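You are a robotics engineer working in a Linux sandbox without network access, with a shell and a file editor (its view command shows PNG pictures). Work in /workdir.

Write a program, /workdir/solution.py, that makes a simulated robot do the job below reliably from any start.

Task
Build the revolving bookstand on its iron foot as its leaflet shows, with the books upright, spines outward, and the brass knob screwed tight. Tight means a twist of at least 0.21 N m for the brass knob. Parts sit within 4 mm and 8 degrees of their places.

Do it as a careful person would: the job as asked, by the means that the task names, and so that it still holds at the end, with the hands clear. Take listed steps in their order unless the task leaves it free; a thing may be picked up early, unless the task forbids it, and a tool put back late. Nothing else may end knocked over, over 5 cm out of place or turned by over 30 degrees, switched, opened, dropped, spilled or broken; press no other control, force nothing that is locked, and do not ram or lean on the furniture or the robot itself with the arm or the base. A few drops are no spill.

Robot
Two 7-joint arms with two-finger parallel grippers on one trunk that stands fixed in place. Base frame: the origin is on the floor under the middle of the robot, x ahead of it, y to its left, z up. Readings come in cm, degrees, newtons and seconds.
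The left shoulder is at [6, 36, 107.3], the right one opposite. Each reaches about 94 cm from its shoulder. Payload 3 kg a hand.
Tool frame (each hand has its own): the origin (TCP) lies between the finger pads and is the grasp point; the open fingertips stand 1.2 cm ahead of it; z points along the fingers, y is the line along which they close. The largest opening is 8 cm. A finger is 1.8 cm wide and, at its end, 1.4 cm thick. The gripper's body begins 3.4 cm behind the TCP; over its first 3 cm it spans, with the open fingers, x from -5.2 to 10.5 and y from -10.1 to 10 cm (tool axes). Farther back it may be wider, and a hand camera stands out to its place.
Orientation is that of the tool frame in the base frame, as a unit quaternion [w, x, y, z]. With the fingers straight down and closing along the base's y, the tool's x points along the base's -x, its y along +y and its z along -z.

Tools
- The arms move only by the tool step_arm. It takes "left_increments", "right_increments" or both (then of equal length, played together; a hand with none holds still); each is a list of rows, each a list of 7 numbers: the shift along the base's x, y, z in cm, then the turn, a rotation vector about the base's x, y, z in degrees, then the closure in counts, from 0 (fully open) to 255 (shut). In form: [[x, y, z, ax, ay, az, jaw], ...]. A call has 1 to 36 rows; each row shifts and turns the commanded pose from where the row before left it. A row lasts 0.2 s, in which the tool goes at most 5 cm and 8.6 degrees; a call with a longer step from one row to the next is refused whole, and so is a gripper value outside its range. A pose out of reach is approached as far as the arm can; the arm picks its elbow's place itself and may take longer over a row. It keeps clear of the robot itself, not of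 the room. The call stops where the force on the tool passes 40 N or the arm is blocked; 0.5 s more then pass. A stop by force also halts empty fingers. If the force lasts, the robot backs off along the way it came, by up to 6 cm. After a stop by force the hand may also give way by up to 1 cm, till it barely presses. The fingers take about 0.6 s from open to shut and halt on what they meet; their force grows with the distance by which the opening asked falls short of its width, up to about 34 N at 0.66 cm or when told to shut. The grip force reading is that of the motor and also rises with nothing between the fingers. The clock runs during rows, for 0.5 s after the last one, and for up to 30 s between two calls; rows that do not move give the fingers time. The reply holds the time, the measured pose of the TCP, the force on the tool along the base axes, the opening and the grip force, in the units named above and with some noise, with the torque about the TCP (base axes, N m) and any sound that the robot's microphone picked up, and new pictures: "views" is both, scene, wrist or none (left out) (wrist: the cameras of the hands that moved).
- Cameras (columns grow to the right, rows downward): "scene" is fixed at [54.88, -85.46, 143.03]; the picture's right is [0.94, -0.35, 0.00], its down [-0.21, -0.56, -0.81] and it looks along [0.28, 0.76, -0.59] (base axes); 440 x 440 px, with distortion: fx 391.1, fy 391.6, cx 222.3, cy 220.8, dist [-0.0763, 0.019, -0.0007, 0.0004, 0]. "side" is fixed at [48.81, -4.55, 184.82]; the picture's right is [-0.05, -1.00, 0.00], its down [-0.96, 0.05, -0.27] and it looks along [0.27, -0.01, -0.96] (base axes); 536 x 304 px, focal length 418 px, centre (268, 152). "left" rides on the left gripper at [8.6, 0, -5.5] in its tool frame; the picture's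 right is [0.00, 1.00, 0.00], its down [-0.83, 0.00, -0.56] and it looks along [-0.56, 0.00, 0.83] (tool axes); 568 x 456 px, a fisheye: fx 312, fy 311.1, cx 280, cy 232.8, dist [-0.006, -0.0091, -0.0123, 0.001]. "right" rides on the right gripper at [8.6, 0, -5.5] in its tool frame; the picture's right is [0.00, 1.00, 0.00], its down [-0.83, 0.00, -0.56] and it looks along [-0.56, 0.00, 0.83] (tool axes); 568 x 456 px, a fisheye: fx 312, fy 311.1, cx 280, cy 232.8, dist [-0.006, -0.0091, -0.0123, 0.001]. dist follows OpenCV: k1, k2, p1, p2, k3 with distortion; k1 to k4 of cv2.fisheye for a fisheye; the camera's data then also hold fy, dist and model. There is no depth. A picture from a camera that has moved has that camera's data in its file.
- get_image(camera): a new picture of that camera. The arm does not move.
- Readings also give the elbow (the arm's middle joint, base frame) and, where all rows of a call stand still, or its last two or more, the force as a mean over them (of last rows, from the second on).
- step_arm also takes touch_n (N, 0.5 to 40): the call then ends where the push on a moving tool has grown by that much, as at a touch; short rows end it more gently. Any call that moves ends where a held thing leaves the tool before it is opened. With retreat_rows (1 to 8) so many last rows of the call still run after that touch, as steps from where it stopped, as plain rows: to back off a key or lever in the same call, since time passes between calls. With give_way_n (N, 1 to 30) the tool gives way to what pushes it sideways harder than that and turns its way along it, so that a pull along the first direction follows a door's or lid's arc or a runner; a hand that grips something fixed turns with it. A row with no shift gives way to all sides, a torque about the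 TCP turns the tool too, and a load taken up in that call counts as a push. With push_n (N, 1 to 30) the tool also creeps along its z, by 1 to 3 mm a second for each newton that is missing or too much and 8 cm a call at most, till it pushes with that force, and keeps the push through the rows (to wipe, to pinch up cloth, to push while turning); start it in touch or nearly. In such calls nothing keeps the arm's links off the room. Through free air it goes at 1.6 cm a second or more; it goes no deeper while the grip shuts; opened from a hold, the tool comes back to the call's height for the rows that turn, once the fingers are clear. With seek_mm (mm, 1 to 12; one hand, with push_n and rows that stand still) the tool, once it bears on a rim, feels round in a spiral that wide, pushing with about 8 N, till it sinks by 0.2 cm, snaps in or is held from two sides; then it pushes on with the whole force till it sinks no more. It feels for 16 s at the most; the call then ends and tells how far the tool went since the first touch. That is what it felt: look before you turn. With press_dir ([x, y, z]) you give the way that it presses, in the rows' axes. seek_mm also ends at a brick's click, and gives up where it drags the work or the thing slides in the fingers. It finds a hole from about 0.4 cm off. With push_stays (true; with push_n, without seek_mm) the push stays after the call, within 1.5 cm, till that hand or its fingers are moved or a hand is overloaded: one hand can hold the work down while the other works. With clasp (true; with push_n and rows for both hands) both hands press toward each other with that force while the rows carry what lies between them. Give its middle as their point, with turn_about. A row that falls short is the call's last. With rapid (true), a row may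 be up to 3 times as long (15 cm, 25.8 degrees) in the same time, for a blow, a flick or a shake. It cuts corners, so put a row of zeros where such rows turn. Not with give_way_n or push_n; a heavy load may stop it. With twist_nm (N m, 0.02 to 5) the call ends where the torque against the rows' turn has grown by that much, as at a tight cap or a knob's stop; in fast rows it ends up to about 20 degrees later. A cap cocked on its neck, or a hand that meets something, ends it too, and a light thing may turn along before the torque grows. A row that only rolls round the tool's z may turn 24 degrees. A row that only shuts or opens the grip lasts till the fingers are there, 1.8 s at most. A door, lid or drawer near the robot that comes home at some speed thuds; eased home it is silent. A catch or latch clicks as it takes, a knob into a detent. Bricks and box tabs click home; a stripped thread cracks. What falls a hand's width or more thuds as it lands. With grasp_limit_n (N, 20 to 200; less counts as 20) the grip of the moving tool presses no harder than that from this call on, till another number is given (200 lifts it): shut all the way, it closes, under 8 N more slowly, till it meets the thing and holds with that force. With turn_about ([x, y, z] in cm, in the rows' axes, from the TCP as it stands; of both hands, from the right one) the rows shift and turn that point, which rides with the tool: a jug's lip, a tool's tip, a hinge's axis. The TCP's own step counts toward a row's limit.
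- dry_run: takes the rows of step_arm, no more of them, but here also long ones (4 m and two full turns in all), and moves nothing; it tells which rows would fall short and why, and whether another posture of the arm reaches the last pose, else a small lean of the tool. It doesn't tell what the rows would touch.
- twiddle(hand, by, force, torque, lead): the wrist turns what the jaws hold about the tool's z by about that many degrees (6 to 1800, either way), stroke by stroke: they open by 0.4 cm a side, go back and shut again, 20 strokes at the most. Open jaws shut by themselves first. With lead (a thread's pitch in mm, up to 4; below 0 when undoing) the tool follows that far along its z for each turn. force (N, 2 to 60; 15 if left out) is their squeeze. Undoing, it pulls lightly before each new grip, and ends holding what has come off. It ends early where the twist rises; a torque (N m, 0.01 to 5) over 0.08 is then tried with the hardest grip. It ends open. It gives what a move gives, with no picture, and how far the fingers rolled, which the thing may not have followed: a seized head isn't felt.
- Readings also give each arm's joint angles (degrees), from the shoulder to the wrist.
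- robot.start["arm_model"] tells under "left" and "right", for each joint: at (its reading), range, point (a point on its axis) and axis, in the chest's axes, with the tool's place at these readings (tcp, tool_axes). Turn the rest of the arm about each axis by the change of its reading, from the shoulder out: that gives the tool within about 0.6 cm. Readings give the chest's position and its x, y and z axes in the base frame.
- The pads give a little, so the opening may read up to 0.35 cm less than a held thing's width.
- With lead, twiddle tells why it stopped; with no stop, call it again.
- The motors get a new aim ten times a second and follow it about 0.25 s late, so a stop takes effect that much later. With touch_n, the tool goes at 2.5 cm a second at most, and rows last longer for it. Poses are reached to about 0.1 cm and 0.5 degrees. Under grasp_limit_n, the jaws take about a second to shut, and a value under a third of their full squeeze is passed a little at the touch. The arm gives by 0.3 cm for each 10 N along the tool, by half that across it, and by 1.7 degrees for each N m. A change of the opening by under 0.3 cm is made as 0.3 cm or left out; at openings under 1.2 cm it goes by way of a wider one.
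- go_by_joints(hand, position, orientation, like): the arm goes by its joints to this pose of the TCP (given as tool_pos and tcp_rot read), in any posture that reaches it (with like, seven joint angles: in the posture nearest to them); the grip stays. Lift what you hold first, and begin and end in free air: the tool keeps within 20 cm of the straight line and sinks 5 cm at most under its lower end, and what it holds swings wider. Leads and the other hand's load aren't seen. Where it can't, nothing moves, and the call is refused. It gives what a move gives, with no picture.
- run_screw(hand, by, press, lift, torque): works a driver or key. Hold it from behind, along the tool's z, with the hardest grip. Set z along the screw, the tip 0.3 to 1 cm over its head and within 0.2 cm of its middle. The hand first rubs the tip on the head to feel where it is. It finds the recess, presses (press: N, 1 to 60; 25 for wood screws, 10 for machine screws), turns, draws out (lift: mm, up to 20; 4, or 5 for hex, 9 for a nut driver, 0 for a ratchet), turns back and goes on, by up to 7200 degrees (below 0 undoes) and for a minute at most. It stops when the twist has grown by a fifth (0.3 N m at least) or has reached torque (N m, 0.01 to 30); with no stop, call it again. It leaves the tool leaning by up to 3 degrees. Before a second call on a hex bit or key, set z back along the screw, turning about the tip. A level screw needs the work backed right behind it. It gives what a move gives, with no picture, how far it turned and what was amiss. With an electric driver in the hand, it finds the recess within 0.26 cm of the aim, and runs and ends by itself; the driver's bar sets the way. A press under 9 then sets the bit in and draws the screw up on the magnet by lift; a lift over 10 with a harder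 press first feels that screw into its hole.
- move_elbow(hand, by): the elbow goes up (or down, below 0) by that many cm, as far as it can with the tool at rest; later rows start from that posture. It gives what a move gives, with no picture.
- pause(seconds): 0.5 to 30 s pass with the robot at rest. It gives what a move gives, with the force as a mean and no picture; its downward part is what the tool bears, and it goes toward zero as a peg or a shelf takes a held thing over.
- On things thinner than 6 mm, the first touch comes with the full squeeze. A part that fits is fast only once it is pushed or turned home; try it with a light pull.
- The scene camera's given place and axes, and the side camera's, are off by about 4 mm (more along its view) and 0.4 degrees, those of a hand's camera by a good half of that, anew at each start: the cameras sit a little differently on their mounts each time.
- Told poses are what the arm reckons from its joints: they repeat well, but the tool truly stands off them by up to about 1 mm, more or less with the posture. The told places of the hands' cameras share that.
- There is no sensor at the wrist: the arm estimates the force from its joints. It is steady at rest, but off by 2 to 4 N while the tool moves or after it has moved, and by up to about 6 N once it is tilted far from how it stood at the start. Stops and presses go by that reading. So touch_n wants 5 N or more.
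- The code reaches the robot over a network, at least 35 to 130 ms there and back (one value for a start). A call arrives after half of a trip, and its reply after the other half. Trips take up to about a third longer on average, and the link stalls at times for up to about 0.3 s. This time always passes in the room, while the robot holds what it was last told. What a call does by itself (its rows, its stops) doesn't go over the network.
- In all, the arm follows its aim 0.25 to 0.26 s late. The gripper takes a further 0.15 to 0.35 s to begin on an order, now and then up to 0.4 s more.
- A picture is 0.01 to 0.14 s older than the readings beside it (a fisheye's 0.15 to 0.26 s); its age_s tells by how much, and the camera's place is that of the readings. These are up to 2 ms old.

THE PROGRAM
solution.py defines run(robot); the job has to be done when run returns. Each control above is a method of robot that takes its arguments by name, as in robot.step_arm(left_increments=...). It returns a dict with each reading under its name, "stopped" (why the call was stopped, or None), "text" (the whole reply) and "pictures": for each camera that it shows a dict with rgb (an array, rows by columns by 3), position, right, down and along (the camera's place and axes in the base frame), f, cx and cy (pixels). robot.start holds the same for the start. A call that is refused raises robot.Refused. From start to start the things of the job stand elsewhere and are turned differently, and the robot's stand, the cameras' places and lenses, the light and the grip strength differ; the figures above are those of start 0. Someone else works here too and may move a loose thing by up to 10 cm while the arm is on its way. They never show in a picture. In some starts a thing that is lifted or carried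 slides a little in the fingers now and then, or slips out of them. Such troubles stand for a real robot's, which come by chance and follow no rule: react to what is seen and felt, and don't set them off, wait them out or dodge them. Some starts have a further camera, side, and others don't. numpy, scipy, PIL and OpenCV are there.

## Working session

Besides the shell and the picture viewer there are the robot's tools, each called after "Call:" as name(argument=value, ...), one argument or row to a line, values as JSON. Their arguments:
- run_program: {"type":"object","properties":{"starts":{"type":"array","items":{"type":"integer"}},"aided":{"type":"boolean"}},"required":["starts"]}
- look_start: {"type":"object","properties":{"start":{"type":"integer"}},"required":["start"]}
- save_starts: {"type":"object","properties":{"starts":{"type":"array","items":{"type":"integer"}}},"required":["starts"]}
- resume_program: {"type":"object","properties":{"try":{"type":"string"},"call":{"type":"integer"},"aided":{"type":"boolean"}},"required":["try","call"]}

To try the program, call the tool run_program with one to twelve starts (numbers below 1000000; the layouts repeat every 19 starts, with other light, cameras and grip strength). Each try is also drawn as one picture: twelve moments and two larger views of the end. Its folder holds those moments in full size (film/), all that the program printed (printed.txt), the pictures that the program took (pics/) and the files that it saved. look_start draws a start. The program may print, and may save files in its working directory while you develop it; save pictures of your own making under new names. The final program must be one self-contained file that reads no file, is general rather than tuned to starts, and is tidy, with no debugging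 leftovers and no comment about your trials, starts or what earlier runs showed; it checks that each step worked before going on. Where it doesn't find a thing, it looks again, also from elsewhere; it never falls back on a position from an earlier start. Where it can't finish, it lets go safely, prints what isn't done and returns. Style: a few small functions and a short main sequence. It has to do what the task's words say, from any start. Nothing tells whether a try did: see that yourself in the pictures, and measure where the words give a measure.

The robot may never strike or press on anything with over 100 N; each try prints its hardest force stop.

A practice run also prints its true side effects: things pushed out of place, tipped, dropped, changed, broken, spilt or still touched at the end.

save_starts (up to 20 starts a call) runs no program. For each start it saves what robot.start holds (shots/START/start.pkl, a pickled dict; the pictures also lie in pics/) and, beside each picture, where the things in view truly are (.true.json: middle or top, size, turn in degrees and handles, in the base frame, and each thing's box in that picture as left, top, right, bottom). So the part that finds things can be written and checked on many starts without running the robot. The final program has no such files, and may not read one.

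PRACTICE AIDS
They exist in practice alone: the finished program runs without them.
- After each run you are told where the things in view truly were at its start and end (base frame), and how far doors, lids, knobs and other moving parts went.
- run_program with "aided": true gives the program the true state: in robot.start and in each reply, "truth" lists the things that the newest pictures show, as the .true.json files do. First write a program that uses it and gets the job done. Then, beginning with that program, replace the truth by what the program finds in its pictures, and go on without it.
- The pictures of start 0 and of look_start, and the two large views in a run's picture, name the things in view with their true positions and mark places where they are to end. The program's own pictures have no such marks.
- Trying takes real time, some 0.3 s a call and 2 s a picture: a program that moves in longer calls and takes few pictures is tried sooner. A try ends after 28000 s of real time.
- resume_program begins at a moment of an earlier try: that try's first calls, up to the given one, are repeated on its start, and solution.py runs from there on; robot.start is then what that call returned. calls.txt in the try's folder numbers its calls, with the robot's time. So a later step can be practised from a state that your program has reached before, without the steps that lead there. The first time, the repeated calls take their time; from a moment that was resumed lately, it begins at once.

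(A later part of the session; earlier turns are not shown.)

```bash
cd /workdir; cat src/g_plan.py src/j_job.py; cat dev/log.py dev/lg.sh dev/res.py dev/t5.py
```

```text
# ---------------------------------------------------------------- planning

# Where a part may be held: the point between the pads, whether they close along its x rather than
# its y, its width there, the hand's leans relative to it, and what speaks against that hold.
SLIGHT, ANY = range(-30, 31, 15), range(-180, 180, 15)
HOLDS = {
    "foot": [((0, 0, 3.7), False, 1.2, SLIGHT, 0)],
    "shelf": [((0, 0, 11.55), False, 1.76, SLIGHT, 0), ((0, 0, 8.5), False, 3, ANY, 3)],
    "top": [((0, 0, 2.4), False, 4, SLIGHT, 0)],
    "knob": [((0, 0, 1.35), False, 3, [0], 0), ((0, 0, 1.1), False, 3, ANY, 1)],
    "divider": [((0, 0, 9.4), False, 0.8, SLIGHT, 0), ((0, 0, 8.6), True, 5.6, ANY, 1), ((0, 0, 4.75), True, 5.6, ANY, 1)],
    "post": [((0, 0, 9.0), False, 1.2, ANY, 0), ((0, 0, 4.8), False, 1.2, ANY, 1)],
    "book": [((2.45, 0, 7), False, 3, [0], 0), ((0, 0, 6.4), False, 3, SLIGHT, 0.5)]
    + [((x, 0, z), False, 3, ANY, 1) for x in (-1.7, 1.7) for z in (1.1, 3.8, 6.5)]
    + [((0, 0, z), True, 5.5, ANY, 1) for z in (1.1, 3.8, 6.5)],
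}
GAP, BACKED = 1.3, shift(z=-3.5)
Grasps = collections.namedtuple("Grasps", "poses widths costs final")
Goal = collections.namedtuple("Goal", "poses entry relief cost place", defaults=(0, None))
Plan = collections.namedtuple("Plan", "cost part arm grasp width pose goal spin", defaults=(None, None, 0))


@functools.cache
def hand_cloud(opening):
    boxes = hand_boxes(opening)
    return np.float32(np.vstack([box_points(*box, spacing) for box, spacing in zip(boxes, [0.9, 1, 0.9, 2] + [0.6] * 6)]))


@functools.cache
def grasps_of(kind):
    """The hand's poses in the part's frame. Only those of the first hold serve to put it in its place."""
    shape, found = SHAPES[kind], []
    for index, (point, crosswise, width, leans, cost) in enumerate(HOLDS[kind]):
        for yaw, lean in itertools.product((0, 180) if kind == "book" else (0,), leans):
            grasp = hand_pose(*point, yaw + 90 * crosswise, lean)
            if not inside(carry_points(inverse(grasp), shape.sparse), hand_boxes(width + GAP)[:4], 0.3).any():
                found.append((grasp, width, cost, index == 0))
    return Grasps(*map(np.array, zip(*found)))


class Relief:
    """The height of the bench and of all that is on it, widened by a margin."""

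    def __init__(self, parts, margin):
        points = np.vstack([np.zeros((1, 3))] + [part.cloud() for part in parts if part.kind != "table"])
        heights = np.where(GRID[..., 0] > TABLE_BACK, BASKET, TABLE)
        np.maximum.at(heights, cells_of(points), points[:, 2])
        size = 2 * round(margin / CELL) + 1
        self.heights = cv2.dilate(heights, cv2.getStructuringElement(cv2.MORPH_ELLIPSE, (size, size)))

    def clearance(self, poses, cloud):
        gaps = [np.zeros(0)]
        for first in range(0, len(poses), 200):
            points = carry_points(np.float32(poses[first:first + 200]), cloud)
            gaps.append((points[..., 2] - self.heights[cells_of(points)]).min(1))
        return np.concatenate(gaps)


def raised(hands, width, relief):
    """The hands lifted till they clear the relief, and by how much."""
    lifts = np.maximum(0.13 - relief.clearance(hands, hand_cloud(width + GAP)), 0)
    return hands + lifts[:, None, None] * (shift(z=1) - np.eye(4)), lifts


def rate(arm, goal, grasps, wanted):
    """For each pose of the goal and each wanted grasp, how awkward that is for the arm (inf: impossible)."""
    hands = goal.poses[:, None] @ grasps.poses
    lean, skew = 180 - tilt_of(hands), np.abs(hands[..., 2, 1])
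    costs = goal.cost + grasps.costs + lean / 15 + 8 * skew + np.maximum(-arm.sign * hands[..., 1, 3], 0) / 15
    fine = (lean < 62) & (skew < 0.55) & wanted
    if goal.place:
        fine &= grasps.final
        if goal.entry[:2].any():
            outward = unit(hands[..., :2, 0]) @ unit(goal.entry[:2])
            fine, costs = fine & (outward > 0.3), costs + 3 * (1 - outward)
    for moved in (hands, hands @ BACKED, shift(*goal.entry) @ hands):
        fine[fine] = arm.reaches(moved[fine])
    for width in set(grasps.widths):
        these = fine & (grasps.widths == width)
        clear, lifts = raised(hands[these], width, goal.relief)
        reserve = 0.05 if goal.place else 1.22 * np.abs(clear[:, 2, 2]) + 0.9 * np.abs(clear[:, 2, 0]) - 0.2
        costs[these] += 1.5 * lifts
        fine[these] = lifts <= reserve
        if goal.entry[:2].any():
            these &= fine
            fine[these] = goal.relief.clearance(shift(*goal.entry) @ hands[these], hand_cloud(width)) > 0.5
    return np.where(fine, costs, np.inf)


class Options:
    """The cheapest way to hold a part at each of some goals, for each arm and grasp."""

    def __init__(self, arms, kind, goals, wanted):
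        grasps, variants = grasps_of(kind), symmetries(kind)
        self.goals, self.costs = goals, np.full((len(goals), len(arms), len(grasps.poses)), np.inf)
        self.poses = np.zeros(self.costs.shape + (4, 4))
        for (g, goal), (a, arm) in itertools.product(enumerate(goals), enumerate(arms)):
            poses = (goal.poses[:, None] @ variants).reshape(-1, 4, 4)
            costs = rate(arm, goal._replace(poses=poses), grasps, np.broadcast_to(wanted, self.costs.shape[1:])[a])
            self.costs[g, a], self.poses[g, a] = costs.min(0), poses[costs.argmin(0)]


def plan_move(arms, part, relief, goals, stations, luck):
    """The first hop of the cheapest way to bring the part to one of the goals, if need be by
    putting it down at stations and taking it anew. luck varies the choice."""
    grasps = grasps_of(part.kind)
    start = Options(arms, part.kind, [Goal(part.pose[None], UP, relief)], True)
    taking = start.costs[0] + luck(start.costs[0].shape)
    ends = Options(arms, part.kind, goals + stations, bool(stations) | np.isfinite(taking))
    costs = ends.costs.copy()
    costs[len(goals):] = np.inf
    for _ in range(3 if stations else 0):
        onward = (ends.costs[len(goals):] + costs.min(0)).min((1, 2))
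        costs[len(goals):] = ends.costs[len(goals):] + onward[:, None, None] + 10
    costs += taking + luck((len(costs), 1, 1))
    if not np.isfinite(costs).any():
        return None
    end, arm, grasp = np.unravel_index(costs.argmin(), costs.shape)
    variant = inverse(part.pose) @ start.poses[0, arm, grasp]
    return Plan(costs.min(), part, arms[arm], variant @ grasps.poses[grasp], grasps.widths[grasp],
                ends.poses[end, arm, grasp] @ inverse(variant), ends.goals[end])


def heights_over(poses, cloud, relief):
    """A path's heights: one hump that clears the relief, with ramps to either side."""
    needs = ndimage.maximum_filter1d(poses[:, 2, 3] - relief.clearance(poses, cloud) + 1, 5, mode="nearest")
    needs[[0, -1]] = np.maximum(needs, poses[:, 2, 3])[[0, -1]]
    hump = np.minimum(np.maximum.accumulate(needs), np.maximum.accumulate(needs[::-1])[::-1])
    return (hump - 2 * np.abs(np.subtract(*np.indices((len(hump),) * 2)))).max(1)


def plan_route(arm, end, relief):
    """Poses that take the hand and its load from above where they are to above end. A load goes
    round things rather than over them, and stays away from the table's edge."""
    start, cloud = arm.aim, hand_cloud(round(arm.opening, 1))
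    straight = arm.between(start, end, 1)
    middle, routes = straight[(len(straight) - 1) // 2], []
    vias = [(-8, 0), (-8, 8 * arm.sign)]
    if arm.load:
        cloud = np.float32(np.r_[cloud, carry_points(arm.hold, arm.load.shape.sparse)])
        vias = [(start - end)[:2, 3] * share + (x, y) for share in (-0.3, 0, 0.3) for x in range(-12, 13, 4) for y in (-8, 0, 8)]
    for path in [[start, end]] + [[start, shift(*via) @ middle, end] for via in vias]:
        poses = np.vstack([start[None]] + [arm.between(one, other, 1.2) for one, other in zip(path, path[1:])])
        heights = heights_over(poses, cloud, relief)
        poses[:, 2, 3] = heights if arm.load else np.maximum(heights + 0.7, poses[:, 2, 3])
        cost = 0.1 * len(poses) + 0.5 * len(path) + 30 * (~arm.reaches(poses, 0.2)).any()
        if arm.load:
            cost += 0.5 * (heights.max() + heights.mean()) + 0.5 * max(62 - poses[:, 0, 3].min(), 0)
        routes.append((cost, poses))
    poses = min(routes, key=lambda route: route[0])[1]
    return poses[0], np.r_[poses[2:-1:2 if arm.load else 3], poses[-1:]]


# ---------------------------------------------------------------- the job

def free_spots(bench, part, site):
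    """Places on the mat with the most room round them, away from the stand and the table's edge."""
    others = bench.relief([part], 0.25).heights
    free = (np.abs(others - MAT) < 0.2) & (length(GRID - site) > SWEEP_RADIUS) & (GRID[..., 0] > 57.5)
    room, spots = np.minimum(CELL * ndimage.distance_transform_edt(free), 7.5), []
    worth = np.where(room > 3, room - 0.04 * length(GRID - part.pose[:2, 3]) - 0.1 * np.abs(GRID[..., 0] - 68), -np.inf)
    while len(spots) < 6 and np.isfinite(worth).any():
        spots.append(GRID[np.unravel_index(worth.argmax(), CELLS)])
        worth[length(GRID - spots[-1]) < 6] = -np.inf
    return spots


def stations(bench, part, site, upright_only=False):
    """Goals on free spots of the mat, one for each way the part can rest there."""
    shape, relief, roomy = part.shape, bench.relief([part], site=site), bench.relief([part], 1)
    sides = [] if part.kind == "post" else [np.eye(4)]
    if part.kind == "post" or (not upright_only and tilt_of(part.pose) > 20):
        sides += {"book": [turn(x=90), turn(x=-90), turn(y=90), turn(y=-90)], "divider": [turn(x=90)],
                  "post": [turn(x=90)], "knob": [turn(x=90)]}.get(part.kind, [])
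    goals = []
    for spot, side, yaw in itertools.product(free_spots(bench, part, site), sides, spins(30)):
        pose = shape.resting(yaw @ side)
        pose[:2, 3] = spot - pose[:2, 2] * shape.height / 2
        if roomy.clearance(pose[None], shape.sparse) > -0.15 and not in_the_way(Part(part.kind, pose), site[None]):
            goals.append(Goal(pose[None], 1.2 * UP, relief, 0.05 * length(spot - part.pose[:2, 3])))
    return goals


def seats(bench, places, part):
    """Goals for bringing the part to one of the places."""
    base, kind, relief, goals = bench.base(places[0]), part.kind, bench.relief([part]), []
    for place in places:
        pose = base.pose @ place.pose @ (STICKING_OUT if kind == "book" else np.eye(4))
        entry = np.round(pose[:3, :3] @ place.entry, 1)
        if kind != "book" or relief.clearance(shift(*entry) @ pose[None], 1.2 * SHAPES[kind].sparse) > 0.1:
            goals.append(Goal(pose @ spins(15, 90 if kind == "shelf" else 1), entry, relief, 0, place))
    return goals


def covered(bench, part):
    """Whether the shelf hangs over some of the part."""
    if part.kind == "shelf" or not bench.occupant(PLACES[0]):
        return False
    points = carry_points(inverse(bench.one("shelf").pose) @ part.pose, part.shape.sparse)
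    return inside(points, np.array([[(0, 0, -2), (7.8, 7.8, 2)]])).any()


def best_plan(bench, parts, find_goals, angles=(0,), site=None):
    """The best plan for any of the parts, with the stand first turned by one of the angles. With
    the stand's site given, a plan may go by way of stations."""
    plans = []
    for angle in sorted(angles, key=abs):
        effort = (4 + abs(angle) / 45) * bool(angle)
        if any(plan.cost < effort + (2 if site is None else 25) for plan in plans):
            break
        with bench.turned(angle):
            for part in parts:
                goals = find_goals(part)
                plan = goals and plan_move(bench.arms, part, bench.relief([part]), goals,
                                           [] if site is None else stations(bench, part, site), bench.luck)
                if plan:
                    plans.append(plan._replace(cost=plan.cost + effort + 30 * covered(bench, part), spin=angle))
    return min(plans, key=lambda plan: plan.cost, default=None)


def follow(bench, plan):
    """Do what the plan says next: turn the stand, or move the part."""
    arm, goal, place = plan.arm, plan.goal, plan.goal.place
    if plan.spin:
        return turn_stand(bench, plan.spin)
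    if not place:
        if pick(bench, plan):
            carry(bench, arm, shift(*goal.entry) @ plan.pose)
            set_down(bench, arm, plan.pose)
        return
    base = bench.base(place)
    seat = inverse(base.pose) @ plan.pose
    if place.kind in ("shelf", "top"):
        bench.travel(arm, shift(z=6) @ plan.pose @ plan.grasp)
        bench.confirm(arm, base)
    if not pick(bench, plan):
        return
    if place.kind == "knob":
        return screw_on(bench, arm, place)
    carry(bench, arm, shift(*goal.entry) @ base.pose @ seat)
    (slide_in if place.kind == "book" else insert)(bench, arm, place, seat)
    release(arm)
    if place.kind in ("divider", "post"):
        return bench.check(arm, plan.part, place)
    plan.part.pose = base.pose @ seat
    bench.confirm(arm, plan.part)


def put_aside(bench, parts, site):
    """Move one of the parts to a free spot. Tells whether that could be done."""
    for part in parts:
        goals = stations(bench, part, site, upright_only=True)
        plan = best_plan(bench, [part], lambda _: goals) or best_plan(bench, [part], lambda _: goals, site=site)
        if plan:
            follow(bench, plan)
            return True
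    return False


def distances_from(part, sites, above):
    """How near the part's points above that height come to each site."""
    points = carry_points(part.pose, part.shape.sparse)
    points = points[points[:, 2] > above, :2]
    return spatial.cKDTree(points).query(sites)[0] if len(points) else np.full(len(sites), np.inf)


def in_the_way(part, sites):
    """At which sites the part would keep the foot from standing or the shelf from turning."""
    under = distances_from(part, sites, MAT + 0.1) < (8.3 if part.kind == "top" else 6.7)
    return under if part.kind == "shelf" else under | (distances_from(part, sites, MAT + 1.7) < SWEEP_RADIUS)


def shut_in(bench, parts, site):
    """Those of the parts that the finished stand would keep the hands from."""
    relief = bench.relief([part for part in bench.parts if part.kind not in FIXTURES], site=site)
    return [part for part in parts if part.kind != "shelf" and length(part.middle()[:2] - site) < 24
            and np.isinf(Options(bench.arms, part.kind, [Goal(part.pose[None], UP, relief)], True).costs).all()]


def choose_site(bench):
    """Where the stand is built: within reach of both arms, and with the least to be moved."""
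    foot, mat = bench.one("foot"), bench.one("mat")
    sites = np.r_[foot.pose[None, :2, 3], GRID[::4, ::4].reshape(-1, 2)]
    moved = length(sites - sites[0])
    near, far = np.sort([length(sites - arm.shoulder[:2]) for arm in bench.arms], 0)
    costs = 5 * (moved > 0) + 0.4 * moved + 40 * np.maximum(near - 79.3 + 0.5 * (moved > 0), 0) + 2 * np.maximum(far - 84, 0)
    costs += 5 * np.maximum(66 - sites[:, 0], 0) + 100 * (np.abs(sites - mat.pose[:2, 3]) > (10, 34)).any(1)
    for part in bench.parts:
        if part not in (foot, mat):
            costs += {"book": 6, "knob": 6, "top": 20, "shelf": 30}.get(part.kind, 100) * in_the_way(part, sites)
    return sites[costs.argmin()]


def sticking_out(bench, place):
    """The book that stands in the mouth of this place, if any."""
    pose = bench.one("shelf").pose @ place.pose
    return next((book for book in bench.all("book") for out in np.arange(0.3, 3.1, 0.2)
                 if book.colour == place.colour and book.is_at(pose @ shift(out), 0.45, 10)), None)


def advance(bench, places):
    """Do the next thing that brings a part to one of these places."""
    kind, colour, foot = places[0].kind, places[0].colour, bench.one("foot")
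    if kind == "book" and sticking_out(bench, places[0]):
        return push_home(bench, sticking_out(bench, places[0]), places[0])
    site = choose_site(bench) if kind == "shelf" else foot.pose[:2, 3]
    placed = bench.placed()
    for place in filter(bench.occupant, PLACES[1:-2]):
        bench.occupant(place).pose = bench.base(place).pose @ place.pose
    loose = [part for part in bench.parts if part.kind not in (*FIXTURES, "foot") and part not in placed]
    parts = [part for part in loose if (part.kind, part.colour) == (kind, colour)]
    if not parts:
        raise Trouble(f"can't find a {colour or 'loose'} {kind}")
    strays = [part for part in loose if in_the_way(part, site[None])] + shut_in(bench, loose, site)
    goals = functools.partial(seats, bench, places)
    plan = kind != "shelf" and best_plan(bench, [part for part in strays if part in parts], goals)
    if not plan and put_aside(bench, strays, site):
        return
    if length(site - foot.pose[:2, 3]) > 0.5:
        plan = best_plan(bench, [foot], lambda _: [Goal(shift(*site, MAT)[None], 1.2 * UP, bench.relief([foot]))])
    elif not plan:
        angles = [0] + [angle for angle in (*range(-165, 181, 15), -6, 6) if angle and kind != "shelf" and stroke(bench, angle)]
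        plan = best_plan(bench, parts, goals, angles) or best_plan(bench, parts, goals, angles, site)
    if plan:
        return follow(bench, plan)
    neighbours = sorted((part for part in loose if part not in parts and part.kind == "book"),
                        key=lambda part: length(part.middle() - parts[0].middle()))
    bench.setbacks += 1
    if not put_aside(bench, [part for part in neighbours if length(part.middle() - parts[0].middle()) < 14], site):
        raise Trouble(f"no way to take the {parts[0]} to its place")


def let_go(bench):
    """Put back what a hand still holds, and draw both hands clear."""
    for arm in bench.arms:
        try:
            if arm.load:
                carry(bench, arm, shift(z=1.8) @ arm.source @ arm.hold)
                arm.move(shift(z=1.1) @ arm.source, arm.source, stride=0.4, touch_n=7)
        except Trouble:
            if arm.load:
                arm.move(shift(z=MAT - arm.load.cloud()[:, 2].min()) @ arm.aim, touch_n=7)
        arm.load = None
        arm.grip(min(arm.opening + GAP, 8))
        if arm.aim[2, 3] < 98:
            arm.move(arm.aim @ BACKED, stride=1.5)
            arm.move(shift(z=100 - arm.aim[2, 3]) @ arm.aim)


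def open_places(bench):
    """The empty places of the first step that isn't done."""
    for step in STEPS:
        places = [place for place in step if not bench.occupant(place)]
        if places:
            return places
    return []


def work(bench):
    """Do the next thing. Everything is looked over after a fall, and before the top plate hides it."""
    if not bench.surveyed or any(arm.heard for arm in bench.arms):
        return bench.survey()
    count, bench.setbacks = len(bench.placed()), bench.setbacks + 0.2
    advance(bench, open_places(bench))
    if len(bench.placed()) > count:
        bench.setbacks, bench.ghosts = 0, []
        bench.surveyed &= len(bench.placed()) != len(PLACES) - 2


def run(robot):
    bench = Bench(robot)
    for _ in range(300):
        if (bench.tight and bench.surveyed) or bench.setbacks > 12:
            break
        try:
            work(bench)
        except (Trouble, robot.Refused) as trouble:
            print(trouble)
            if isinstance(trouble, Slip):
                bench.parts.remove(trouble.part)
            let_go(bench)
            bench.surveyed, bench.setbacks = False, bench.setbacks + 1
    for arm in bench.arms:
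        with contextlib.suppress(Trouble):
            bench.park(arm)
    undone = [f"{place.colour or ''} {place.kind}".strip() for place in PLACES if not bench.occupant(place)]
    print("Not in place: " + ", ".join(undone) if undone else "Done.")


# ======== DEV LOGGING ========
import pickle as _pk, traceback as _tb, time as _time, sys as _sys
np.set_printoptions(precision=2, suppress=True, linewidth=200)
_L = open("log.txt", "w"); _S = {"t": 0, "call": 0, "pic": 0, "depth": 0, "bench": None, "snaps": [], "truth": []}
def _log(*a):
    _L.write("%4.0f c%d %s%s\n" % (_S["t"], _S["call"], " " * _S["depth"], " ".join(map(str, a)))); _L.flush()
def _pp(p):
    return "[%.2f %.2f %.2f y%.1f t%.1f]" % (*p[:3, 3], yaw_of(p) if p[2, 2] > -.5 else yaw_of(p @ FINGERS_DOWN), min(tilt_of(p), 180 - tilt_of(p)))
def _snap(tag, view=None):
    b = _S["bench"]
    _S["snaps"].append(dict(tag=tag, call=_S["call"], pic=_S["pic"], t=_S["t"], parts=[(q.kind, q.pose, q.colour, q.support, q.misfits.copy()) for q in b.parts], truth=_S["truth"],
        arms={a.side: dict(mount=a.mount, pose=a.pose, opening=a.opening, hold=a.hold, load=b.parts.index(a.load) if a.load in b.parts else None) for a in b.arms}))
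class _Robot:
    def __init__(s, r):
        s.r, s.Refused, s.start = r, r.Refused, dict(r.start)
        if "_ARM_MODEL" in globals(): s.start.setdefault("arm_model", _ARM_MODEL)
    def __getattr__(s, name):
        def call(**k):
            rep = getattr(s.r, name)(**k); _S["call"] += 1
            if _S["call"] > globals().get("_MAX_CALLS", 1500): raise _Stop()
            _S["t"] = rep.get("time", _S["t"]) or _S["t"]
            if rep.get("truth"):
                _S["truth"] = rep["truth"]; _S.setdefault("truths", []).append((_S["call"], rep["truth"]))
            if name == "get_image":
                _S["pic"] += 1; _S.setdefault("pics", []).append(dict(call=_S["call"], side=k["camera"], hand={a.side: (a.pose, a.opening) for a in _S["bench"].arms}[k["camera"]]))
            elif name == "step_arm":
                side = "left" if "left_increments" in k else "right"
                heard = [l for l in rep["text"].split("\n") if "heard" in l]
                heard += [l[l.index("row"):] for l in rep["text"].split("\n") if "out of reach" in l]
                if rep["stopped"] or heard or _S.get("verbose"): _log("  *", side[0], len(k[side + "_increments"]), (rep["stopped"] or "").split("; the commanded")[0].replace("the force on the tool changed by as much as was asked","TOUCH").replace("stopped in ",""), *heard, rep[side + "_tool_pos"], "F", rep[side + "_ft_force"], "o", rep[side + "_opening"])
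            else:
                _log("  *", name, k, rep["stopped"], [l for l in rep["text"].split("\n") if "heard" in l or "roll" in l])
            return rep
        return call
def _wrap(owner, name, before=None, after=None):
    f = getattr(owner, name) if owner else globals()[name]
    def g(*a, **k):
        if before: _log(name, before(*a, **k))
        _S["depth"] += 1
        try: r = f(*a, **k)
        except Trouble as e:
            if before and not getattr(e, "logged", 0): e.logged = 1; _log("!!", name, e)
            raise
        finally: _S["depth"] -= 1
        if after: _log(" ->", name, after(r, *a, **k)); _snap(name)
        return r
    setattr(owner, name, g) if owner else globals().__setitem__(name, g)
def _truth(q, back=0):
    T = _S["truth"] + [x for c, t in _S.get("truths", []) if back and c > _S["call"] - back for x in t]
    c = [x for x in T if q.kind in x["name"]]
    if not c: return ""
    x = min(c, key=lambda x: length(q.middle() - x["centre"])); d = q.middle() - x["centre"]
    return "T%s" % d if length(d) < 3 else ""
def _desc(q, back=0): return "%s %s s%.2f/%.0f %s" % (q, _pp(q.pose), q.support, q.seen, _truth(q, back))
def _hold(arm):
    if not arm.load: return ""
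    return "dhold %s" % np.round(np.r_[(arm.hold - _S["hold0"])[:3, 3], step_between(_S["hold0"], arm.hold)[3:]], 2)
def _rel(bench, arm, base):
    places = [p for p in PLACES if p.kind == arm.load.kind]
    r = min((inverse(base.pose @ p.pose) @ arm.load.pose for p in places), key=lambda r: length(r[:2, 3]))
    return "rel %s" % _pp(r)
def _pick_after(r, bench, plan):
    _S["hold0"] = plan.arm.hold
    return "%s o%.2f %s" % (r, plan.arm.opening, _pp(plan.arm.pose))
_wrap(None, "follow", lambda b, p: "%s %s %s cost %.1f %s -> %s" % (p.arm.side, p.part, "SPIN %d" % p.spin if p.spin else "PLACE" if p.goal.place else "ASIDE", p.cost, _pp(p.part.pose), _pp(p.pose)))
_wrap(None, "pick", lambda b, p: "w%.1f" % p.width, _pick_after)
_wrap(None, "look_at_load", None, lambda r, b, a: "s%.2f/%.0f %s" % (a.load.support, a.load.seen, _hold(a)))
_wrap(None, "sight", None, lambda r, b, a, base: "%s | %s" % (_desc(base), _rel(b, a, base)))
_wrap(None, "steer", None, lambda r, a, pose: "err %s" % step_between(a.load.pose, pose))
if "height_over" in globals(): _wrap(None, "height_over", None, lambda r, b, a, base, seat: "%.2f F%s" % (r[0], a.force))
for _n in ("insert", "slide_in", "push_home", "turn_stand", "screw_on", "set_down", "let_go", "steady_stand"):
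    if _n in globals(): _wrap(None, _n, lambda *a, **k: "")
_wrap(Bench, "follow_shelf", None, lambda r, b, *a: _desc(b.one("shelf"))) if globals().get("_FS") else 0
_wrap(None, "turn_stand", None, lambda r, b, a: "%d %s" % (a, _desc(b.one("shelf"))))
_wrap(Bench, "check", None, lambda r, b, a, q, p: _desc(q))
_wrap(Bench, "confirm", None, lambda r, b, a, q, *p: _desc(q))
_wrap(Bench, "recognise", lambda b, v: "%d views" % len(v), lambda r, b, v: "%s placed %d; weak/tilted: %s" % (r, len(b.placed()), "; ".join(_desc(q, 26) for q in b.parts if q.support < SURE - .05 or 2 < tilt_of(q.pose) < 178)))
class _Stop(Exception): pass
_let_go = let_go
def let_go(bench, *a):
    _log("TROUBLE", _sys.exc_info()[1])
    _S["troubles"] = _S.get("troubles", 0) + 1
    if _S["troubles"] > globals().get("_MAX_TROUBLES", 0): raise _Stop()
    return _let_go(bench, *a)
_init = Bench.__init__
def _binit(self, robot): _init(self, robot); _S["bench"] = self
Bench.__init__ = _binit
_run = run
def run(robot):
    t0 = _time.process_time()
    try: (globals().get("dev_run") or _run)(_Robot(robot))
    except _Stop: _log("STOPPED at trouble")
    except BaseException: _log(_tb.format_exc()); raise
    finally:
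        _log("END cpu %.0f pics %d" % (_time.process_time() - t0, _S["pic"]))
        if _S["bench"]: _snap("end")
        _pk.dump(dict(snaps=_S["snaps"], pics=_S.get("pics"), truths=_S.get("truths")), open("state.pkl", "wb"))
#!/bin/sh
# usage: [W=width N=maxlines X=exclude G=include S=skip] lg.sh run  -> compact log (capped)
sed 's/the force on the tool changed by as much as was asked; the commanded pose now lies on the row.s line, as far along as the tool got/TOUCH/; s/stopped in //; s/ ([a-z]* hand)://; s/  */ /g' $(ls -d /workdir/runs/$1* | head -1)/log.txt | grep -v -E "${X:-look_at_load|steer|pick w|-> pick True}" | grep -E "${G:-.}" | tail -n ${S:-+1} | head -${N:-50} | cut -c1-${W:-150}
"""python3 res.py RUN call [addon.py] -> builds solution.py that restores the bench state of that moment"""
import sys,base64,subprocess
from rep import *
R=Run(sys.argv[1]); x=R.snap(int(sys.argv[2])); print('state of',x['tag'],x['call'])
st=dict(parts=[(k,p.tolist(),c,float(s),m.tolist()) for k,p,c,s,m in x['parts']],arms={s:dict(mount=d['mount'].tolist(),hold=None if d['hold'] is None else d['hold'].tolist(),load=d['load']) for s,d in x['arms'].items()})
model=json.loads(json.dumps(FakeRobot.start['arm_model'],default=lambda o:o.tolist()))
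open('/tmp/_res.py','w').write('''
_ARM_MODEL = %r
_STATE = %r
_init0 = Bench.__init__
def _restore(B, robot):
    _init0(B, robot); B.surveyed = True
    for k, p, c, s, m in _STATE["parts"]:
        q = Part(k, np.array(p)); q.colour, q.support, q.misfits = c, s, np.array(m); B.parts.append(q)
    for a in B.arms:
        d = _STATE["arms"][a.side]; a.mount = np.array(d["mount"]); a.jaw = int(np.clip(round(255 * (1 - a.opening / 8)), 0, 255))
        if d["load"] is not None:
            a.load, a.hold, a.jaw = B.parts[d["load"]], np.array(d["hold"]), 255; a.source = a.load.pose; a.load.pose = a.pose @ a.hold; _S["hold0"] = a.hold
    if "_fix" in globals(): _fix(B)
Bench.__init__ = _restore
'''%(model,st))
subprocess.run(['/workdir/dev/build.sh','solution.py','dev/log.py','/tmp/_res.py',*['dev/'+a for a in sys.argv[3:]]])
_MAX_TROUBLES = 5
```

```bash
cd /workdir; cat src/c_vision.py src/f_find.py
```

```text
# ---------------------------------------------------------------- seeing

def hidden(eye, points, pose, boxes, margin=-0.04):
    """Which points the boxes, given in the frame of pose, hide from the eye."""
    back = inverse(pose)
    start = carry_points(back, eye[None])
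    rays = (carry_points(back, points) - start + 1e-9)[:, None]
    low, high = ((boxes[:, 0] + side * (boxes[:, 1] + margin) - start) / rays for side in (-1, 1))
    enter, leave = np.minimum(low, high).max(-1), np.maximum(low, high).min(-1)
    return ((enter < leave) & (enter < 1) & (enter > 0)).any(1)


class View:
    """A picture of a hand's fisheye camera."""

    def __init__(self, picture, arm):
        self.arm, self.hand, self.fingers = arm, arm.pose, hand_boxes(arm.opening)
        self.rgb = np.asarray(picture["rgb"])
        self.focus, self.centre = np.array([picture["f"], picture["fy"]]), np.array([picture["cx"], picture["cy"]])
        self.angles = np.linspace(0, 1.25, 200)
        self.radii = self.angles * np.polyval([*picture["dist"][::-1], 1], self.angles ** 2)
        left, _, right = np.linalg.svd(np.array([picture["right"], picture["down"], picture["along"]]).T)
        self.told = shift(*picture["position"])
        self.told[:3, :3] = left @ right
        self.smooth = cv2.GaussianBlur(self.rgb.astype(np.float32), (0, 0), 0.7)
        self.slopes = [cv2.Scharr(self.smooth, -1, *order, scale=1 / 32) for order in ((1, 0), (0, 1))]
        self.faint = 2 + 0.025 * cv2.GaussianBlur(self.smooth.max(2), (0, 0), 3)
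        self.explained = np.zeros(self.faint.shape, np.uint8)

    @property
    def camera(self):
        return self.told @ self.arm.mount

    @property
    def eye(self):
        return self.camera[:3, 3]

    def project(self, points):
        local = (points - self.eye) @ self.camera[:3, :3]
        radius = np.interp(np.arctan2(length(local[:, :2]), local[:, 2]), self.angles, self.radii)
        return self.centre + self.focus * unit(local[:, :2]) * radius[:, None]

    def rays(self, pixels):
        flat = (pixels - self.centre) / self.focus
        angle = np.interp(length(flat), self.radii, self.angles)
        return np.c_[unit(flat) * np.sin(angle)[:, None], np.cos(angle)] @ self.camera[:3, :3].T

    def shows(self, points, parts=()):
        """Which points are in the picture, near enough, and behind neither the hand nor the parts."""
        pixels, eye = self.project(points), self.eye
        shown = ((pixels > 4) & (pixels < np.array(self.rgb.shape[1::-1]) - 5)).all(1)
        shown &= (length((pixels - self.centre) / self.focus) < 1.02) & (length(points - eye) < 55)
        shown[shown] = ~hidden(eye, points[shown], self.hand, self.fingers, 0.08)
        for part in parts:
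            if shown.any() and length(np.cross(unit(points[shown] - eye), part.middle() - eye)).min() < part.shape.radius + 2:
                shown[shown] = ~hidden(eye, points[shown], part.pose, part.shape.cores)
        return shown

    def explain(self, parts, width=3):
        """Mark the edges of these parts, so that they don't count for any other."""
        self.explained[:] = 0
        for index, _, points, tangents, weights in visible_edges(parts, [self], ()):
            ends = [self.project(carry_points(parts[index].pose, points + side * weights[:, None] * tangents))
                    for side in (-0.6, 0.6)]
            cv2.polylines(self.explained, np.int32(np.round(np.stack(ends, 1))), False, 1, width)

    def unexplained(self, pixels):
        return self.explained[tuple(np.round(pixels).astype(int).T[::-1])] == 0

    def edge_pixels(self):
        """The pixels on edges, but for the hand's, and the picture's slope at each."""
        slope_x, slope_y = (np.int16(16 * slope / self.faint[..., None]) for slope in self.slopes)
        rows, columns = np.nonzero(cv2.Canny(slope_x, slope_y, 6, 12, L2gradient=True))
        pixels, slopes = np.c_[columns, rows], np.stack([slope_x[rows, columns], slope_y[rows, columns]], -1) / 16
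        keep = self.shows(self.eye + 25 * self.rays(pixels))
        return pixels[keep], slopes[np.arange(len(rows)), length(slopes).argmax(1)][keep]

    def white(self):
        """The colour of the pale mat in this light."""
        spots = np.insert(GRID[40:140:5, 80:340:5], 2, MAT, axis=2).reshape(-1, 3)
        colours = self.colours(spots[self.shows(spots)])
        colours = colours[(colours.max(1) < 250) & (colours.max(1) > 60)]
        if len(colours) < 20:
            return np.ones(3)
        colours /= colours.mean(1, keepdims=True)
        return np.median(colours[colours[:, 2] >= np.median(colours[:, 2])], 0)

    def colours(self, points):
        return self.sample(self.smooth, self.project(points)[:, None])[:, 0] if len(points) else np.zeros((0, 3))

    @staticmethod
    def sample(image, pixels):
        return cv2.remap(image, pixels.astype(np.float32), None, cv2.INTER_CUBIC, borderMode=cv2.BORDER_REPLICATE)

    def find_edges(self, points, tangents, reach):
        """Seek each edge within reach pixels: normals, offsets along them, pixel sizes, clearness from 0 to 1."""
        normals = unit(np.cross(points - self.eye, tangents))
        pixels = self.project(points)
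        along = unit(self.project(points + 0.01 * tangents) - pixels)
        across = along[:, ::-1] * [1, -1]
        size = 0.01 / dot(self.project(points + 0.01 * normals) - pixels, across)
        steps = np.arange(-reach - 1, reach + 2)
        line = pixels[:, None] + steps[:, None] * across[:, None]
        slopes = np.stack([sum(self.sample(slope, line + k * along[:, None]) for k in (-1.5, 0, 1.5)) / 3
                           for slope in self.slopes], -1)
        strength, skew = (length(dot(slopes, way[:, None, None])) for way in (across, along))
        clear = np.clip((strength - skew) / self.sample(self.faint, pixels[:, None]), 0, None)[:, 1:-1] ** 2
        before, here, after = strength[:, :-2], strength[:, 1:-1], strength[:, 2:]
        clear = clear / (1 + clear) * (here > before) * (here >= after)
        offsets = steps[1:-1] + (before - after) / np.minimum(2 * (before + after - 2 * here), -1e-6)
        best = np.arange(len(points)), np.argmax(clear / (1 + (offsets / (0.7 * reach)) ** 2), 1)
        return normals, np.where(clear[best] > 0, offsets[best], 0) * size, np.abs(size), clear[best]


# How far a part may have shifted and turned, along and about x, y and z.
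RESTING = (1, 1, 0.003, 0.02, 0.02, 10)
LOOSE = (1, 1, 1, 10, 10, 10)
SEATED = (0.3, 0.3, 0.003, 0.02, 0.02, 0.3)
LEANING = (0.01, 0.01, 0.003, 0.2, 0.2, 0.1)
MOUNT_PLAY = (0.1, 0.1, 0.2, 0.15, 0.15, 0.15)


def stiffness_of(play, pose, frame):
    """What holds a pose where it is, if it has that play along the frame's axes and about its origin."""
    change = np.eye(6)
    if frame is not None:
        change[:3, 3:] = np.radians(np.cross(np.eye(3), frame[:3, 3] - pose[:3, 3]).T)
        change = linalg.block_diag(frame[:3, :3].T, frame[:3, :3].T) @ change
    return change.T / np.square(play) @ change


def balanced(found, total):
    """The share of the edges that was found, as a geometric mean over their directions: a part isn't
    borne out by one long line that happens to run along it."""
    share, prior = np.trace(found) / (np.trace(total) + 2), 0.03 * np.trace(total) + 0.5
    return np.cbrt(np.linalg.det(found + prior * share * np.eye(3)) / np.linalg.det(total + prior * np.eye(3)))


def fit(parts, views, scene=(), play=RESTING, frame=None, reaches=(5, 4, 3, 2, 2), calibrate=False):
    """Move the parts till their edges lie on those in the views, and rate how many of them do.

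    With calibrate the cameras' mounts are fitted too."""
    arms = list({view.arm.side: view.arm for view in views}.values()) if calibrate else []
    starts = [part.pose for part in parts] + [np.eye(4)] * len(arms)
    stiffness = linalg.block_diag(*[stiffness_of(play, part.pose, frame) for part in parts],
                                  *[stiffness_of(MOUNT_PLAY, arm.mount, None) for arm in arms])
    for step, reach in enumerate(reaches):
        if step in (0, len(reaches) - 2):
            seen = visible_edges(parts, views, scene)
        now = [part.pose for part in parts] + [arm.mount for arm in arms]
        matrix, pull = stiffness.copy(), stiffness @ np.concatenate(list(map(step_between, now, starts)))
        found, total = np.zeros((2, len(parts), 3, 3))
        for index, view, points, tangents, weights in seen:
            pose = parts[index].pose
            points = carry_points(pose, points)
            normals, offsets, size, clear = view.find_edges(points, tangents @ pose[:3, :3].T, reach)
            slopes, slots = np.c_[normals, np.radians(np.cross(points - pose[:3, 3], normals))], 6 * index + np.arange(6)
            if calibrate:
                told = view.told[:3, :3]
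                slopes = np.c_[slopes, -normals @ told, -np.radians(np.cross(points - view.eye, normals)) @ told]
                slots = np.r_[slots, 6 * (len(parts) + arms.index(view.arm)) + np.arange(6)]
            trust = weights * clear / (0.5 * size) ** 2 / (1 + (offsets / (0.3 * reach * size)) ** 2)
            matrix[np.ix_(slots, slots)] += slopes.T * trust @ slopes
            pull[slots] += slopes.T * trust @ offsets
            found[index] += tangents.T * weights * clear * np.exp(-(offsets / (size + 0.04)) ** 2) @ tangents
            total[index] += tangents.T * weights @ tangents
        steps = np.linalg.solve(matrix, pull).reshape(-1, 6)
        for index, part in enumerate(parts):
            part.pose = nudged(part.pose, steps[index])
            part.support, part.seen = balanced(found[index], total[index]), np.trace(total[index])
        for arm, change in zip(arms, steps[len(parts):]):
            arm.mount = nudged(arm.mount, change)


def refit(part, guesses, views, scene, play=RESTING, frame=None, bias=0.03):
    """Fit the part from each of the guessed poses; a later guess wins only if it is better by the bias."""
    trials = [Part(part.kind, pose) for pose in guesses]
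    for trial in trials:
        fit([trial], views, [other for other in scene if other is not part], play, frame)
    best = max(trials, key=lambda trial: trial.support + bias * (trial is trials[0]))
    part.pose, part.support, part.seen = best.pose, best.support, best.seen


def visible_edges(parts, views, scene):
    """For each part and view, the edges to be seen, in the part's own frame."""
    seen = []
    for (index, part), view in itertools.product(enumerate(parts), views):
        points, tangents, weights = part.shape.outline(part.pose, view.eye)
        shown = view.shows(points, dict.fromkeys([*parts, *scene]))
        shown[shown] = view.unexplained(view.project(points[shown]))
        if shown.any():
            back = inverse(part.pose)
            seen.append((index, view, carry_points(back, points[shown]), tangents[shown] @ back[:3, :3].T, weights[shown]))
    return seen


CORNER, CELL, CELLS = np.array([50.0, -60.0]), 0.25, (200, 420)
GRID = CORNER + CELL * np.stack(np.indices(CELLS), -1)


def cells_of(points):
    index = np.round((points[..., :2] - CORNER) / CELL).astype(int)
    return tuple(np.clip(index[..., k], 0, CELLS[k] - 1) for k in (0, 1))


class Sweep:
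    """Where, on each level over the bench, the views agree on an edge: one map for each level
    direction, and a last one for upright edges."""

    BINS = 12

    def __init__(self, views, known):
        self.levels = {}
        votes = [self.votes(view, known) for view in views]
        self.eyes, self.rays, self.bins, self.weights = map(np.concatenate, zip(*votes))
        spots = np.insert(GRID[::4, ::4], 2, MAT + 4, axis=2)
        cover = sum(view.shows(spots.reshape(-1, 3)) for view in views).reshape(spots.shape[:2])
        self.cover = cv2.resize(cv2.blur(np.float32(np.maximum(cover, 3)), (7, 7)), CELLS[::-1])

    def votes(self, view, known):
        """The view's edge pixels that no known part explains."""
        view.explain(known)
        pixels, slopes = view.edge_pixels
        rays, beside = view.rays(pixels), view.rays(pixels + unit(slopes[:, ::-1] * [1, -1]))
        keep = (rays[:, 2] < -0.45) & view.unexplained(pixels)
        rays, beside = (-ray[keep] / ray[keep, 2:] for ray in (rays, beside))
        clear = dot(slopes, slopes)[keep]
        weights = length(beside - rays) * clear / (0.7 + clear)
        upright = (length(np.cross(unit(beside - rays), unit(rays * [1, 1, 0]))) < 0.2) & (length(rays[:, :2]) > 0.2)
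        rays, bins = np.r_[rays, rays[upright]], np.r_[self.bin(beside - rays), np.full(upright.sum(), self.BINS)]
        return np.tile(view.eye, (len(rays), 1)), rays, bins, np.r_[weights, 1.5 * weights[upright]]

    def bin(self, directions):
        level = np.round(np.arctan2(directions[:, 1], directions[:, 0]) / np.pi * self.BINS).astype(int) % self.BINS
        return np.where(np.abs(directions[:, 2]) > 0.97, self.BINS, level)

    def level(self, index):
        if index not in self.levels:
            drop = self.eyes[:, 2] - index * CELL
            size = (self.BINS + 1, *CELLS)
            cells = np.ravel_multi_index((self.bins, *cells_of(self.eyes + self.rays * drop[:, None])), size)
            votes = np.bincount(cells, self.weights * drop / CELL, np.prod(size)).reshape(size)
            votes = np.pad(np.float32(votes[:, 1:-1, 1:-1]), ((0, 0), (1, 1), (1, 1))) / self.cover
            votes[:-1] += 0.6 * (np.roll(votes[:-1], 1, 0) + np.roll(votes[:-1], -1, 0))
            votes = np.array([cv2.GaussianBlur(v, (0, 0), 0.7) - cv2.GaussianBlur(v, (0, 0), 3) for v in votes])
            self.levels[index] = np.int8(120 * np.tanh(3 * votes))
        return self.levels[index]

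    def score(self, shape, pose):
        """How well the shape's edges meet the votes, with the pose shifted to each cell."""
        tangents = shape.tangents @ pose[:3, :3].T
        facing = np.maximum(shape.one_face @ pose[2, :3], shape.other_face @ pose[2, :3])
        smooth = np.where(np.abs(tangents[:, 2]) > 0.9, 0.02, 0.3) * (np.abs(facing) < 0.4)
        weights = shape.weights * np.where(shape.sharp, np.clip(0.4 + facing, 0, 1), smooth)
        picks = np.searchsorted(np.cumsum(weights), (np.arange(100) + 0.5) / 100 * weights.sum())
        cells = np.round(carry_points(pose, shape.points[picks]) / CELL).astype(int)
        total = np.zeros(CELLS, np.int16)
        for (x, y, z), direction in zip(cells, self.bin(tangents[picks])):
            total[max(-x, 0):CELLS[0] - x, max(-y, 0):CELLS[1] - y] += (
                self.level(z)[direction, max(x, 0):CELLS[0] + x, max(y, 0):CELLS[1] + y])
        return total

    def proposals(self, parts, poses, count):
        """The best places for a group of parts, lying as in one of the poses."""
        best, which = np.zeros(CELLS, np.int16), np.zeros(CELLS, int)
        for index, pose in enumerate(poses):
            score = sum(self.score(part.shape, pose @ part.pose) // len(parts) for part in parts)
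            which[score > best] = index
            best = np.maximum(best, score)
        peaks = np.argwhere((best == ndimage.maximum_filter(best, 7)) & (best > 0) & (GRID[..., 0] < TABLE_BACK))
        peaks = peaks[np.argsort(-best[tuple(peaks.T)])[:count]]
        return [shift(*GRID[i, j]) @ poses[which[i, j]] for i, j in peaks]


# ---------------------------------------------------------------- finding the parts

COUNTS = {"shelf": 1, "top": 1, "foot": 1, "mat": 1, "table": 1, "divider rack": 1, "post rack": 1,
          "book": 8, "divider": 4, "post": 4, "knob": 1}
FIXTURES = ("table", "mat", "divider rack", "post rack")
SIDES = {"book": [turn(x=90), turn(y=90)], "divider": [turn(x=90), turn(y=90)], "post": [turn(x=90)],
         "knob": [turn(x=17), turn(x=28), turn(x=90), turn(x=103)], "shelf": [turn(x=115)], "top": [turn(x=180)]}
SURE, LIKELY, POSSIBLE = 0.48, 0.36, 0.28


def headings(shape, side):
    """The side turned every way about the vertical that looks different."""
    period = shape.period if abs(side[2, 2]) > 0.999 or shape.period == 180 else 360
    return spins(min(30 / shape.radius, 20), period or 1) @ side


def standing(kind):
    """Poses of a part that stands on the bench."""
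    shape = SHAPES[kind]
    if kind in ("table", "mat"):
        return [shift(z=TABLE) @ turn(z=yaw) for yaw in np.arange(-5, 5, 0.7)]
    return [shift(z=floor) @ way for way in headings(shape, np.eye(4)) for floor in (MAT, TABLE)[:1 + (kind == "knob")]]


def lying(kind):
    """Poses of a part that lies flat, on the bench or on another part."""
    shape = SHAPES[kind]
    return [shape.resting(way, MAT + height) for side in [np.eye(4), *SIDES.get(kind, [])]
            for way in headings(shape, side) for height in (-0.85, 0, 1, 3.4, 7.6, 12.8)]


def leaning(kind):
    """Poses of a part at any slant."""
    shape = SHAPES[kind]
    step, steepest = min(55 / shape.radius, 20), 45 if kind in ("shelf", "top", "foot") else 91
    sides = [turn(x=tilt) @ roll for tilt in np.arange(step, steepest + 30 * (not shape.period), step)
             for roll in spins(15, shape.period or 1)]
    return [shape.resting(yaw @ side, MAT + height) for side in sides for yaw in spins(step) for height in (0, 3.4)]


def still_seated(part, views, scene):
    """A part that was put in its place is taken to be there, unless the views clearly deny it."""
    seated, loose, others = Part(part.kind, part.pose), Part(part.kind, part.pose), [p for p in scene if p is not part]
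    astray, play = (shift(x=0.8), RESTING) if part.kind == "book" else (shift(z=0.9), LOOSE)
    fit([seated], views, others, LEANING)
    refit(loose, [part.pose, part.pose @ astray], views, others, play)
    part.support = max(seated.support, loose.support)
    return part.support > POSSIBLE and (loose.support < seated.support + 0.12 or loose.is_at(part.pose, 0.3, 7))


class Search:
    """Makes out the parts in a set of views. Ghosts are finds that have proved wrong. What the
    earliest views bear out as well, with all parts accounted for, belongs to the room."""

    def __init__(self, views, ghosts=(), earliest=(), flat=False):
        self.views, self.ghosts, self.earliest, self.flat = views, ghosts, earliest, flat
        self.found, self.candidates, self.relief = [], [], None

    def missing(self, kind):
        return COUNTS[kind] - sum(part.kind == kind for part in self.found)

    def settle(self, part, scene):
        """Fit a part as resting where it is put, unless it clearly tilts or lies at another height."""
        others = [other for other in scene if other is not part]
        fit([part], self.views, others)
        if not self.flat and part.kind not in FIXTURES and part.support > 0.12:
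            loose = Part(part.kind, part.pose)
            fit([loose], self.views, others, LOOSE)
            if loose.support > part.support + 0.04:
                part.pose, part.support = loose.pose, loose.support
        part.support -= self.doubt(part, part not in scene)

    def doubt(self, part, new):
        """What speaks against a find: it has proved wrong, floats in the air, or is part of the room."""
        doubt = 0.12 * sum(ghost.kind == part.kind and part.is_at(ghost.pose, 1, 15) for ghost in self.ghosts)
        if self.earliest and new and part.support > 0.2:
            twin = Part(part.kind, part.pose)
            fit([twin], self.earliest, (), SEATED, reaches=(2, 2))
            gap, (x, _, z) = self.relief.clearance(part.pose[None], part.shape.sparse)[0], part.cloud().T
            doubt += max(twin.support - 0.15, 0) + 0.3 * (gap > 0.6 or z.min() < TABLE - 0.5 or x.max() > TABLE_BACK + 1)
        return doubt

    def refine(self, part):
        """Fit a part anew from poses that are swung about either of its ends; a post also end for end."""
        height = part.shape.height
        guesses = [part.pose @ end @ turn(*10 * way) @ inverse(end) for end in (shift(), shift(z=height)) for way in ROUND[::4]]
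        if part.kind == "post":
            guesses += [part.pose @ shift(z=height + along) @ turn(x=180) for along in (0, 0.45, 0.9)]
            guesses += [part.pose @ shift(z=along) for along in (-0.9, -0.45, 0.45)]
        for view in self.views:
            view.explain([other for other in self.found if other is not part])
        refit(part, [part.pose, *guesses], self.views, self.found, LOOSE, bias=0)
        return part

    def consider(self, candidates, scene, least):
        """Take the best candidates, as far as they are wanted and have room."""
        self.relief = Relief(self.found, 0.5)
        for part in candidates:
            self.settle(part, scene)
        self.candidates = sorted(self.candidates + candidates, key=lambda part: -part.support)
        for part in self.candidates:
            if part.support > least and self.missing(part.kind) and not any(map(part.overlaps, self.found)):
                self.found.append(part)

    def seek(self, stances, kinds, least=SURE):
        sweep, known = None, None
        for kind in filter(self.missing, kinds):
            if known != len(self.found):
                sweep, known = Sweep(self.views, self.found), len(self.found)
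            poses = sweep.proposals([Part(kind, np.eye(4))], stances(kind), 2 * self.missing(kind) + 10)
            self.consider([Part(kind, pose) for pose in poses], self.found, least)

    def make_do(self):
        """Improve the best of the weaker finds and take them, and make sure of those that tilt."""
        for kind in filter(self.missing, SIDES):
            weak = [part for part in self.candidates if part.kind == kind and not any(map(part.overlaps, self.found))]
            self.consider([self.refine(Part(kind, part.pose)) for part in weak[:self.missing(kind) + 2]], self.found, SURE)
        self.consider([], [], POSSIBLE)
        for part in self.found:
            if tilt_of(part.pose) > 6:
                self.refine(part)

    def seek_rack(self, kind):
        """Find a rack together with the parts in it."""
        rack = Part(kind, np.eye(4))
        for rack.pose in Sweep(self.views, self.found).proposals([rack, *rack_parts(rack)], standing(kind), 1):
            group = [rack, *rack_parts(rack)]
            self.consider(group, self.found + group, POSSIBLE)


def rack_parts(rack):
    """The parts as they would stand in a full rack."""
    kind, lift = ("divider", 0.2) if rack.kind == "divider rack" else ("post", 0.5)
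    return [Part(kind, rack.pose @ shift(x, 0, lift) @ turn(z=90)) for x in RACK]


def calibrate(views):
    """Fit the cameras' mounts on the large parts that stand on the mat, and return those."""
    search = Search(views, flat=True)
    for kinds in (("shelf", "top", "foot"), ("book",)):
        search.seek(standing, kinds, POSSIBLE)
        for view in views:
            view.explain([])
        for _ in range(2):
            fit(search.found, views, reaches=(6, 5, 4, 3, 2, 2), calibrate=True)
    return search.found
```

```bash
cd /workdir; ls keep/ runs | head -60; grep -n "c39[0-9]\|c40[0-9]" keep/034_start77/log.txt | cut -c1-200 | head -30; echo; grep -n "c33[0-9]\|c34[0-9]" keep/034_start79/log.txt | cut -c1-200 | head -30
```

```text
keep/:
023_start19
026_start1
026_start19
027_start19
033_start19
034_start77
034_start78
034_start79
034_start80

runs:
002_start13
003_start0
004_start0
005_start0
006_start0
007_start0
008_start0
009_start0
010_start0
011_start0
012_start0
013_start0
013_start1
013_start19
013_start2
013_start20
013_start3
013_start4
013_start5
014_start19
015_start19
016_start19
017_start19
018_start19
019_start38
019_start39
019_start40
019_start41
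019_start42
019_start43
019_start44
019_start45
019_start46
019_start47
020_start48
020_start49
020_start50
020_start51
020_start52
020_start53
020_start54
020_start55
020_start56
021_start0
022_start57
022_start59
022_start62
022_start64
182: 684 c391    -> confirm blue book [65.02 -21.46 74.82 y179.7 t0.4] s0.58/32 T[ 0.1   0.05 -0.08]
183: 689 c393   -> pick True o2.99 [62.47 -21.39 81.87 y-0.5 t0.5]
184: 690 c395   -> look_at_load s0.71/28 dhold [ 0.02  0.1   0.02 -0.25  0.41  0.4 ]
185: 694 c397  slide_in 
186: 694 c398     -> look_at_load s0.76/28 dhold [0.02 0.06 0.03 0.05 0.68 0.05]
187: 694 c398    -> sight shelf [78.93 -7.10 76.88 y118.9 t0.0] s0.70/15 T[ 0.04  0.   -0.05] | rel [6.83 0.02 0.28 y0.1 t0.8]
188: 696 c400    -> steer err [ 0.01  0.01 -0.08 -0.15  0.46 -0.07]
189: 701 c403    * r 2  heard: thud, thud [70.82, -10.47, 85.35] F [0.5, -0.7, -0.9] o 4.3
190: 703 c405   -> confirm blue book [73.18 -9.04 78.28 y-153.0 t0.0] s0.64/35 T[-0.02  0.06 -0.02]

168: 612 c331    -> confirm blue book [65.95 11.22 74.91 y-98.1 t0.0] s0.77/35 T[-0.05  0.02  0.01]
169: 616 c333   -> pick True o3.00 [65.54 8.77 81.87 y81.8 t0.2]
170: 617 c335   -> look_at_load s0.59/27 dhold [-0.07  0.05 -0.04 -0.64 -0.91  0.84]
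171: 624 c337  slide_in 
172: 624 c338     -> look_at_load s0.66/26 dhold [-0.06  0.08 -0.05 -0.94 -1.27  0.97]
173: 624 c338    -> sight shelf [77.94 -4.00 76.87 y-157.2 t0.1] s0.86/27 T[-0.07 -0.01 -0.06] | rel [6.70 0.07 0.29 y0.2 t0.6]
174: 629 c342    -> steer err [ 0.    0.05 -0.01  0.17  0.13  0.25]
175: 634 c345    * r 2  heard: thud [77.33, -13.54, 85.22] F [-0.4, 0.0, -0.3] o 4.3
176: 635 c347   -> confirm blue book [76.26 -11.23 78.25 y-67.6 t0.1] s0.56/35 T[ 0.06 -0.14 -0.05]
```

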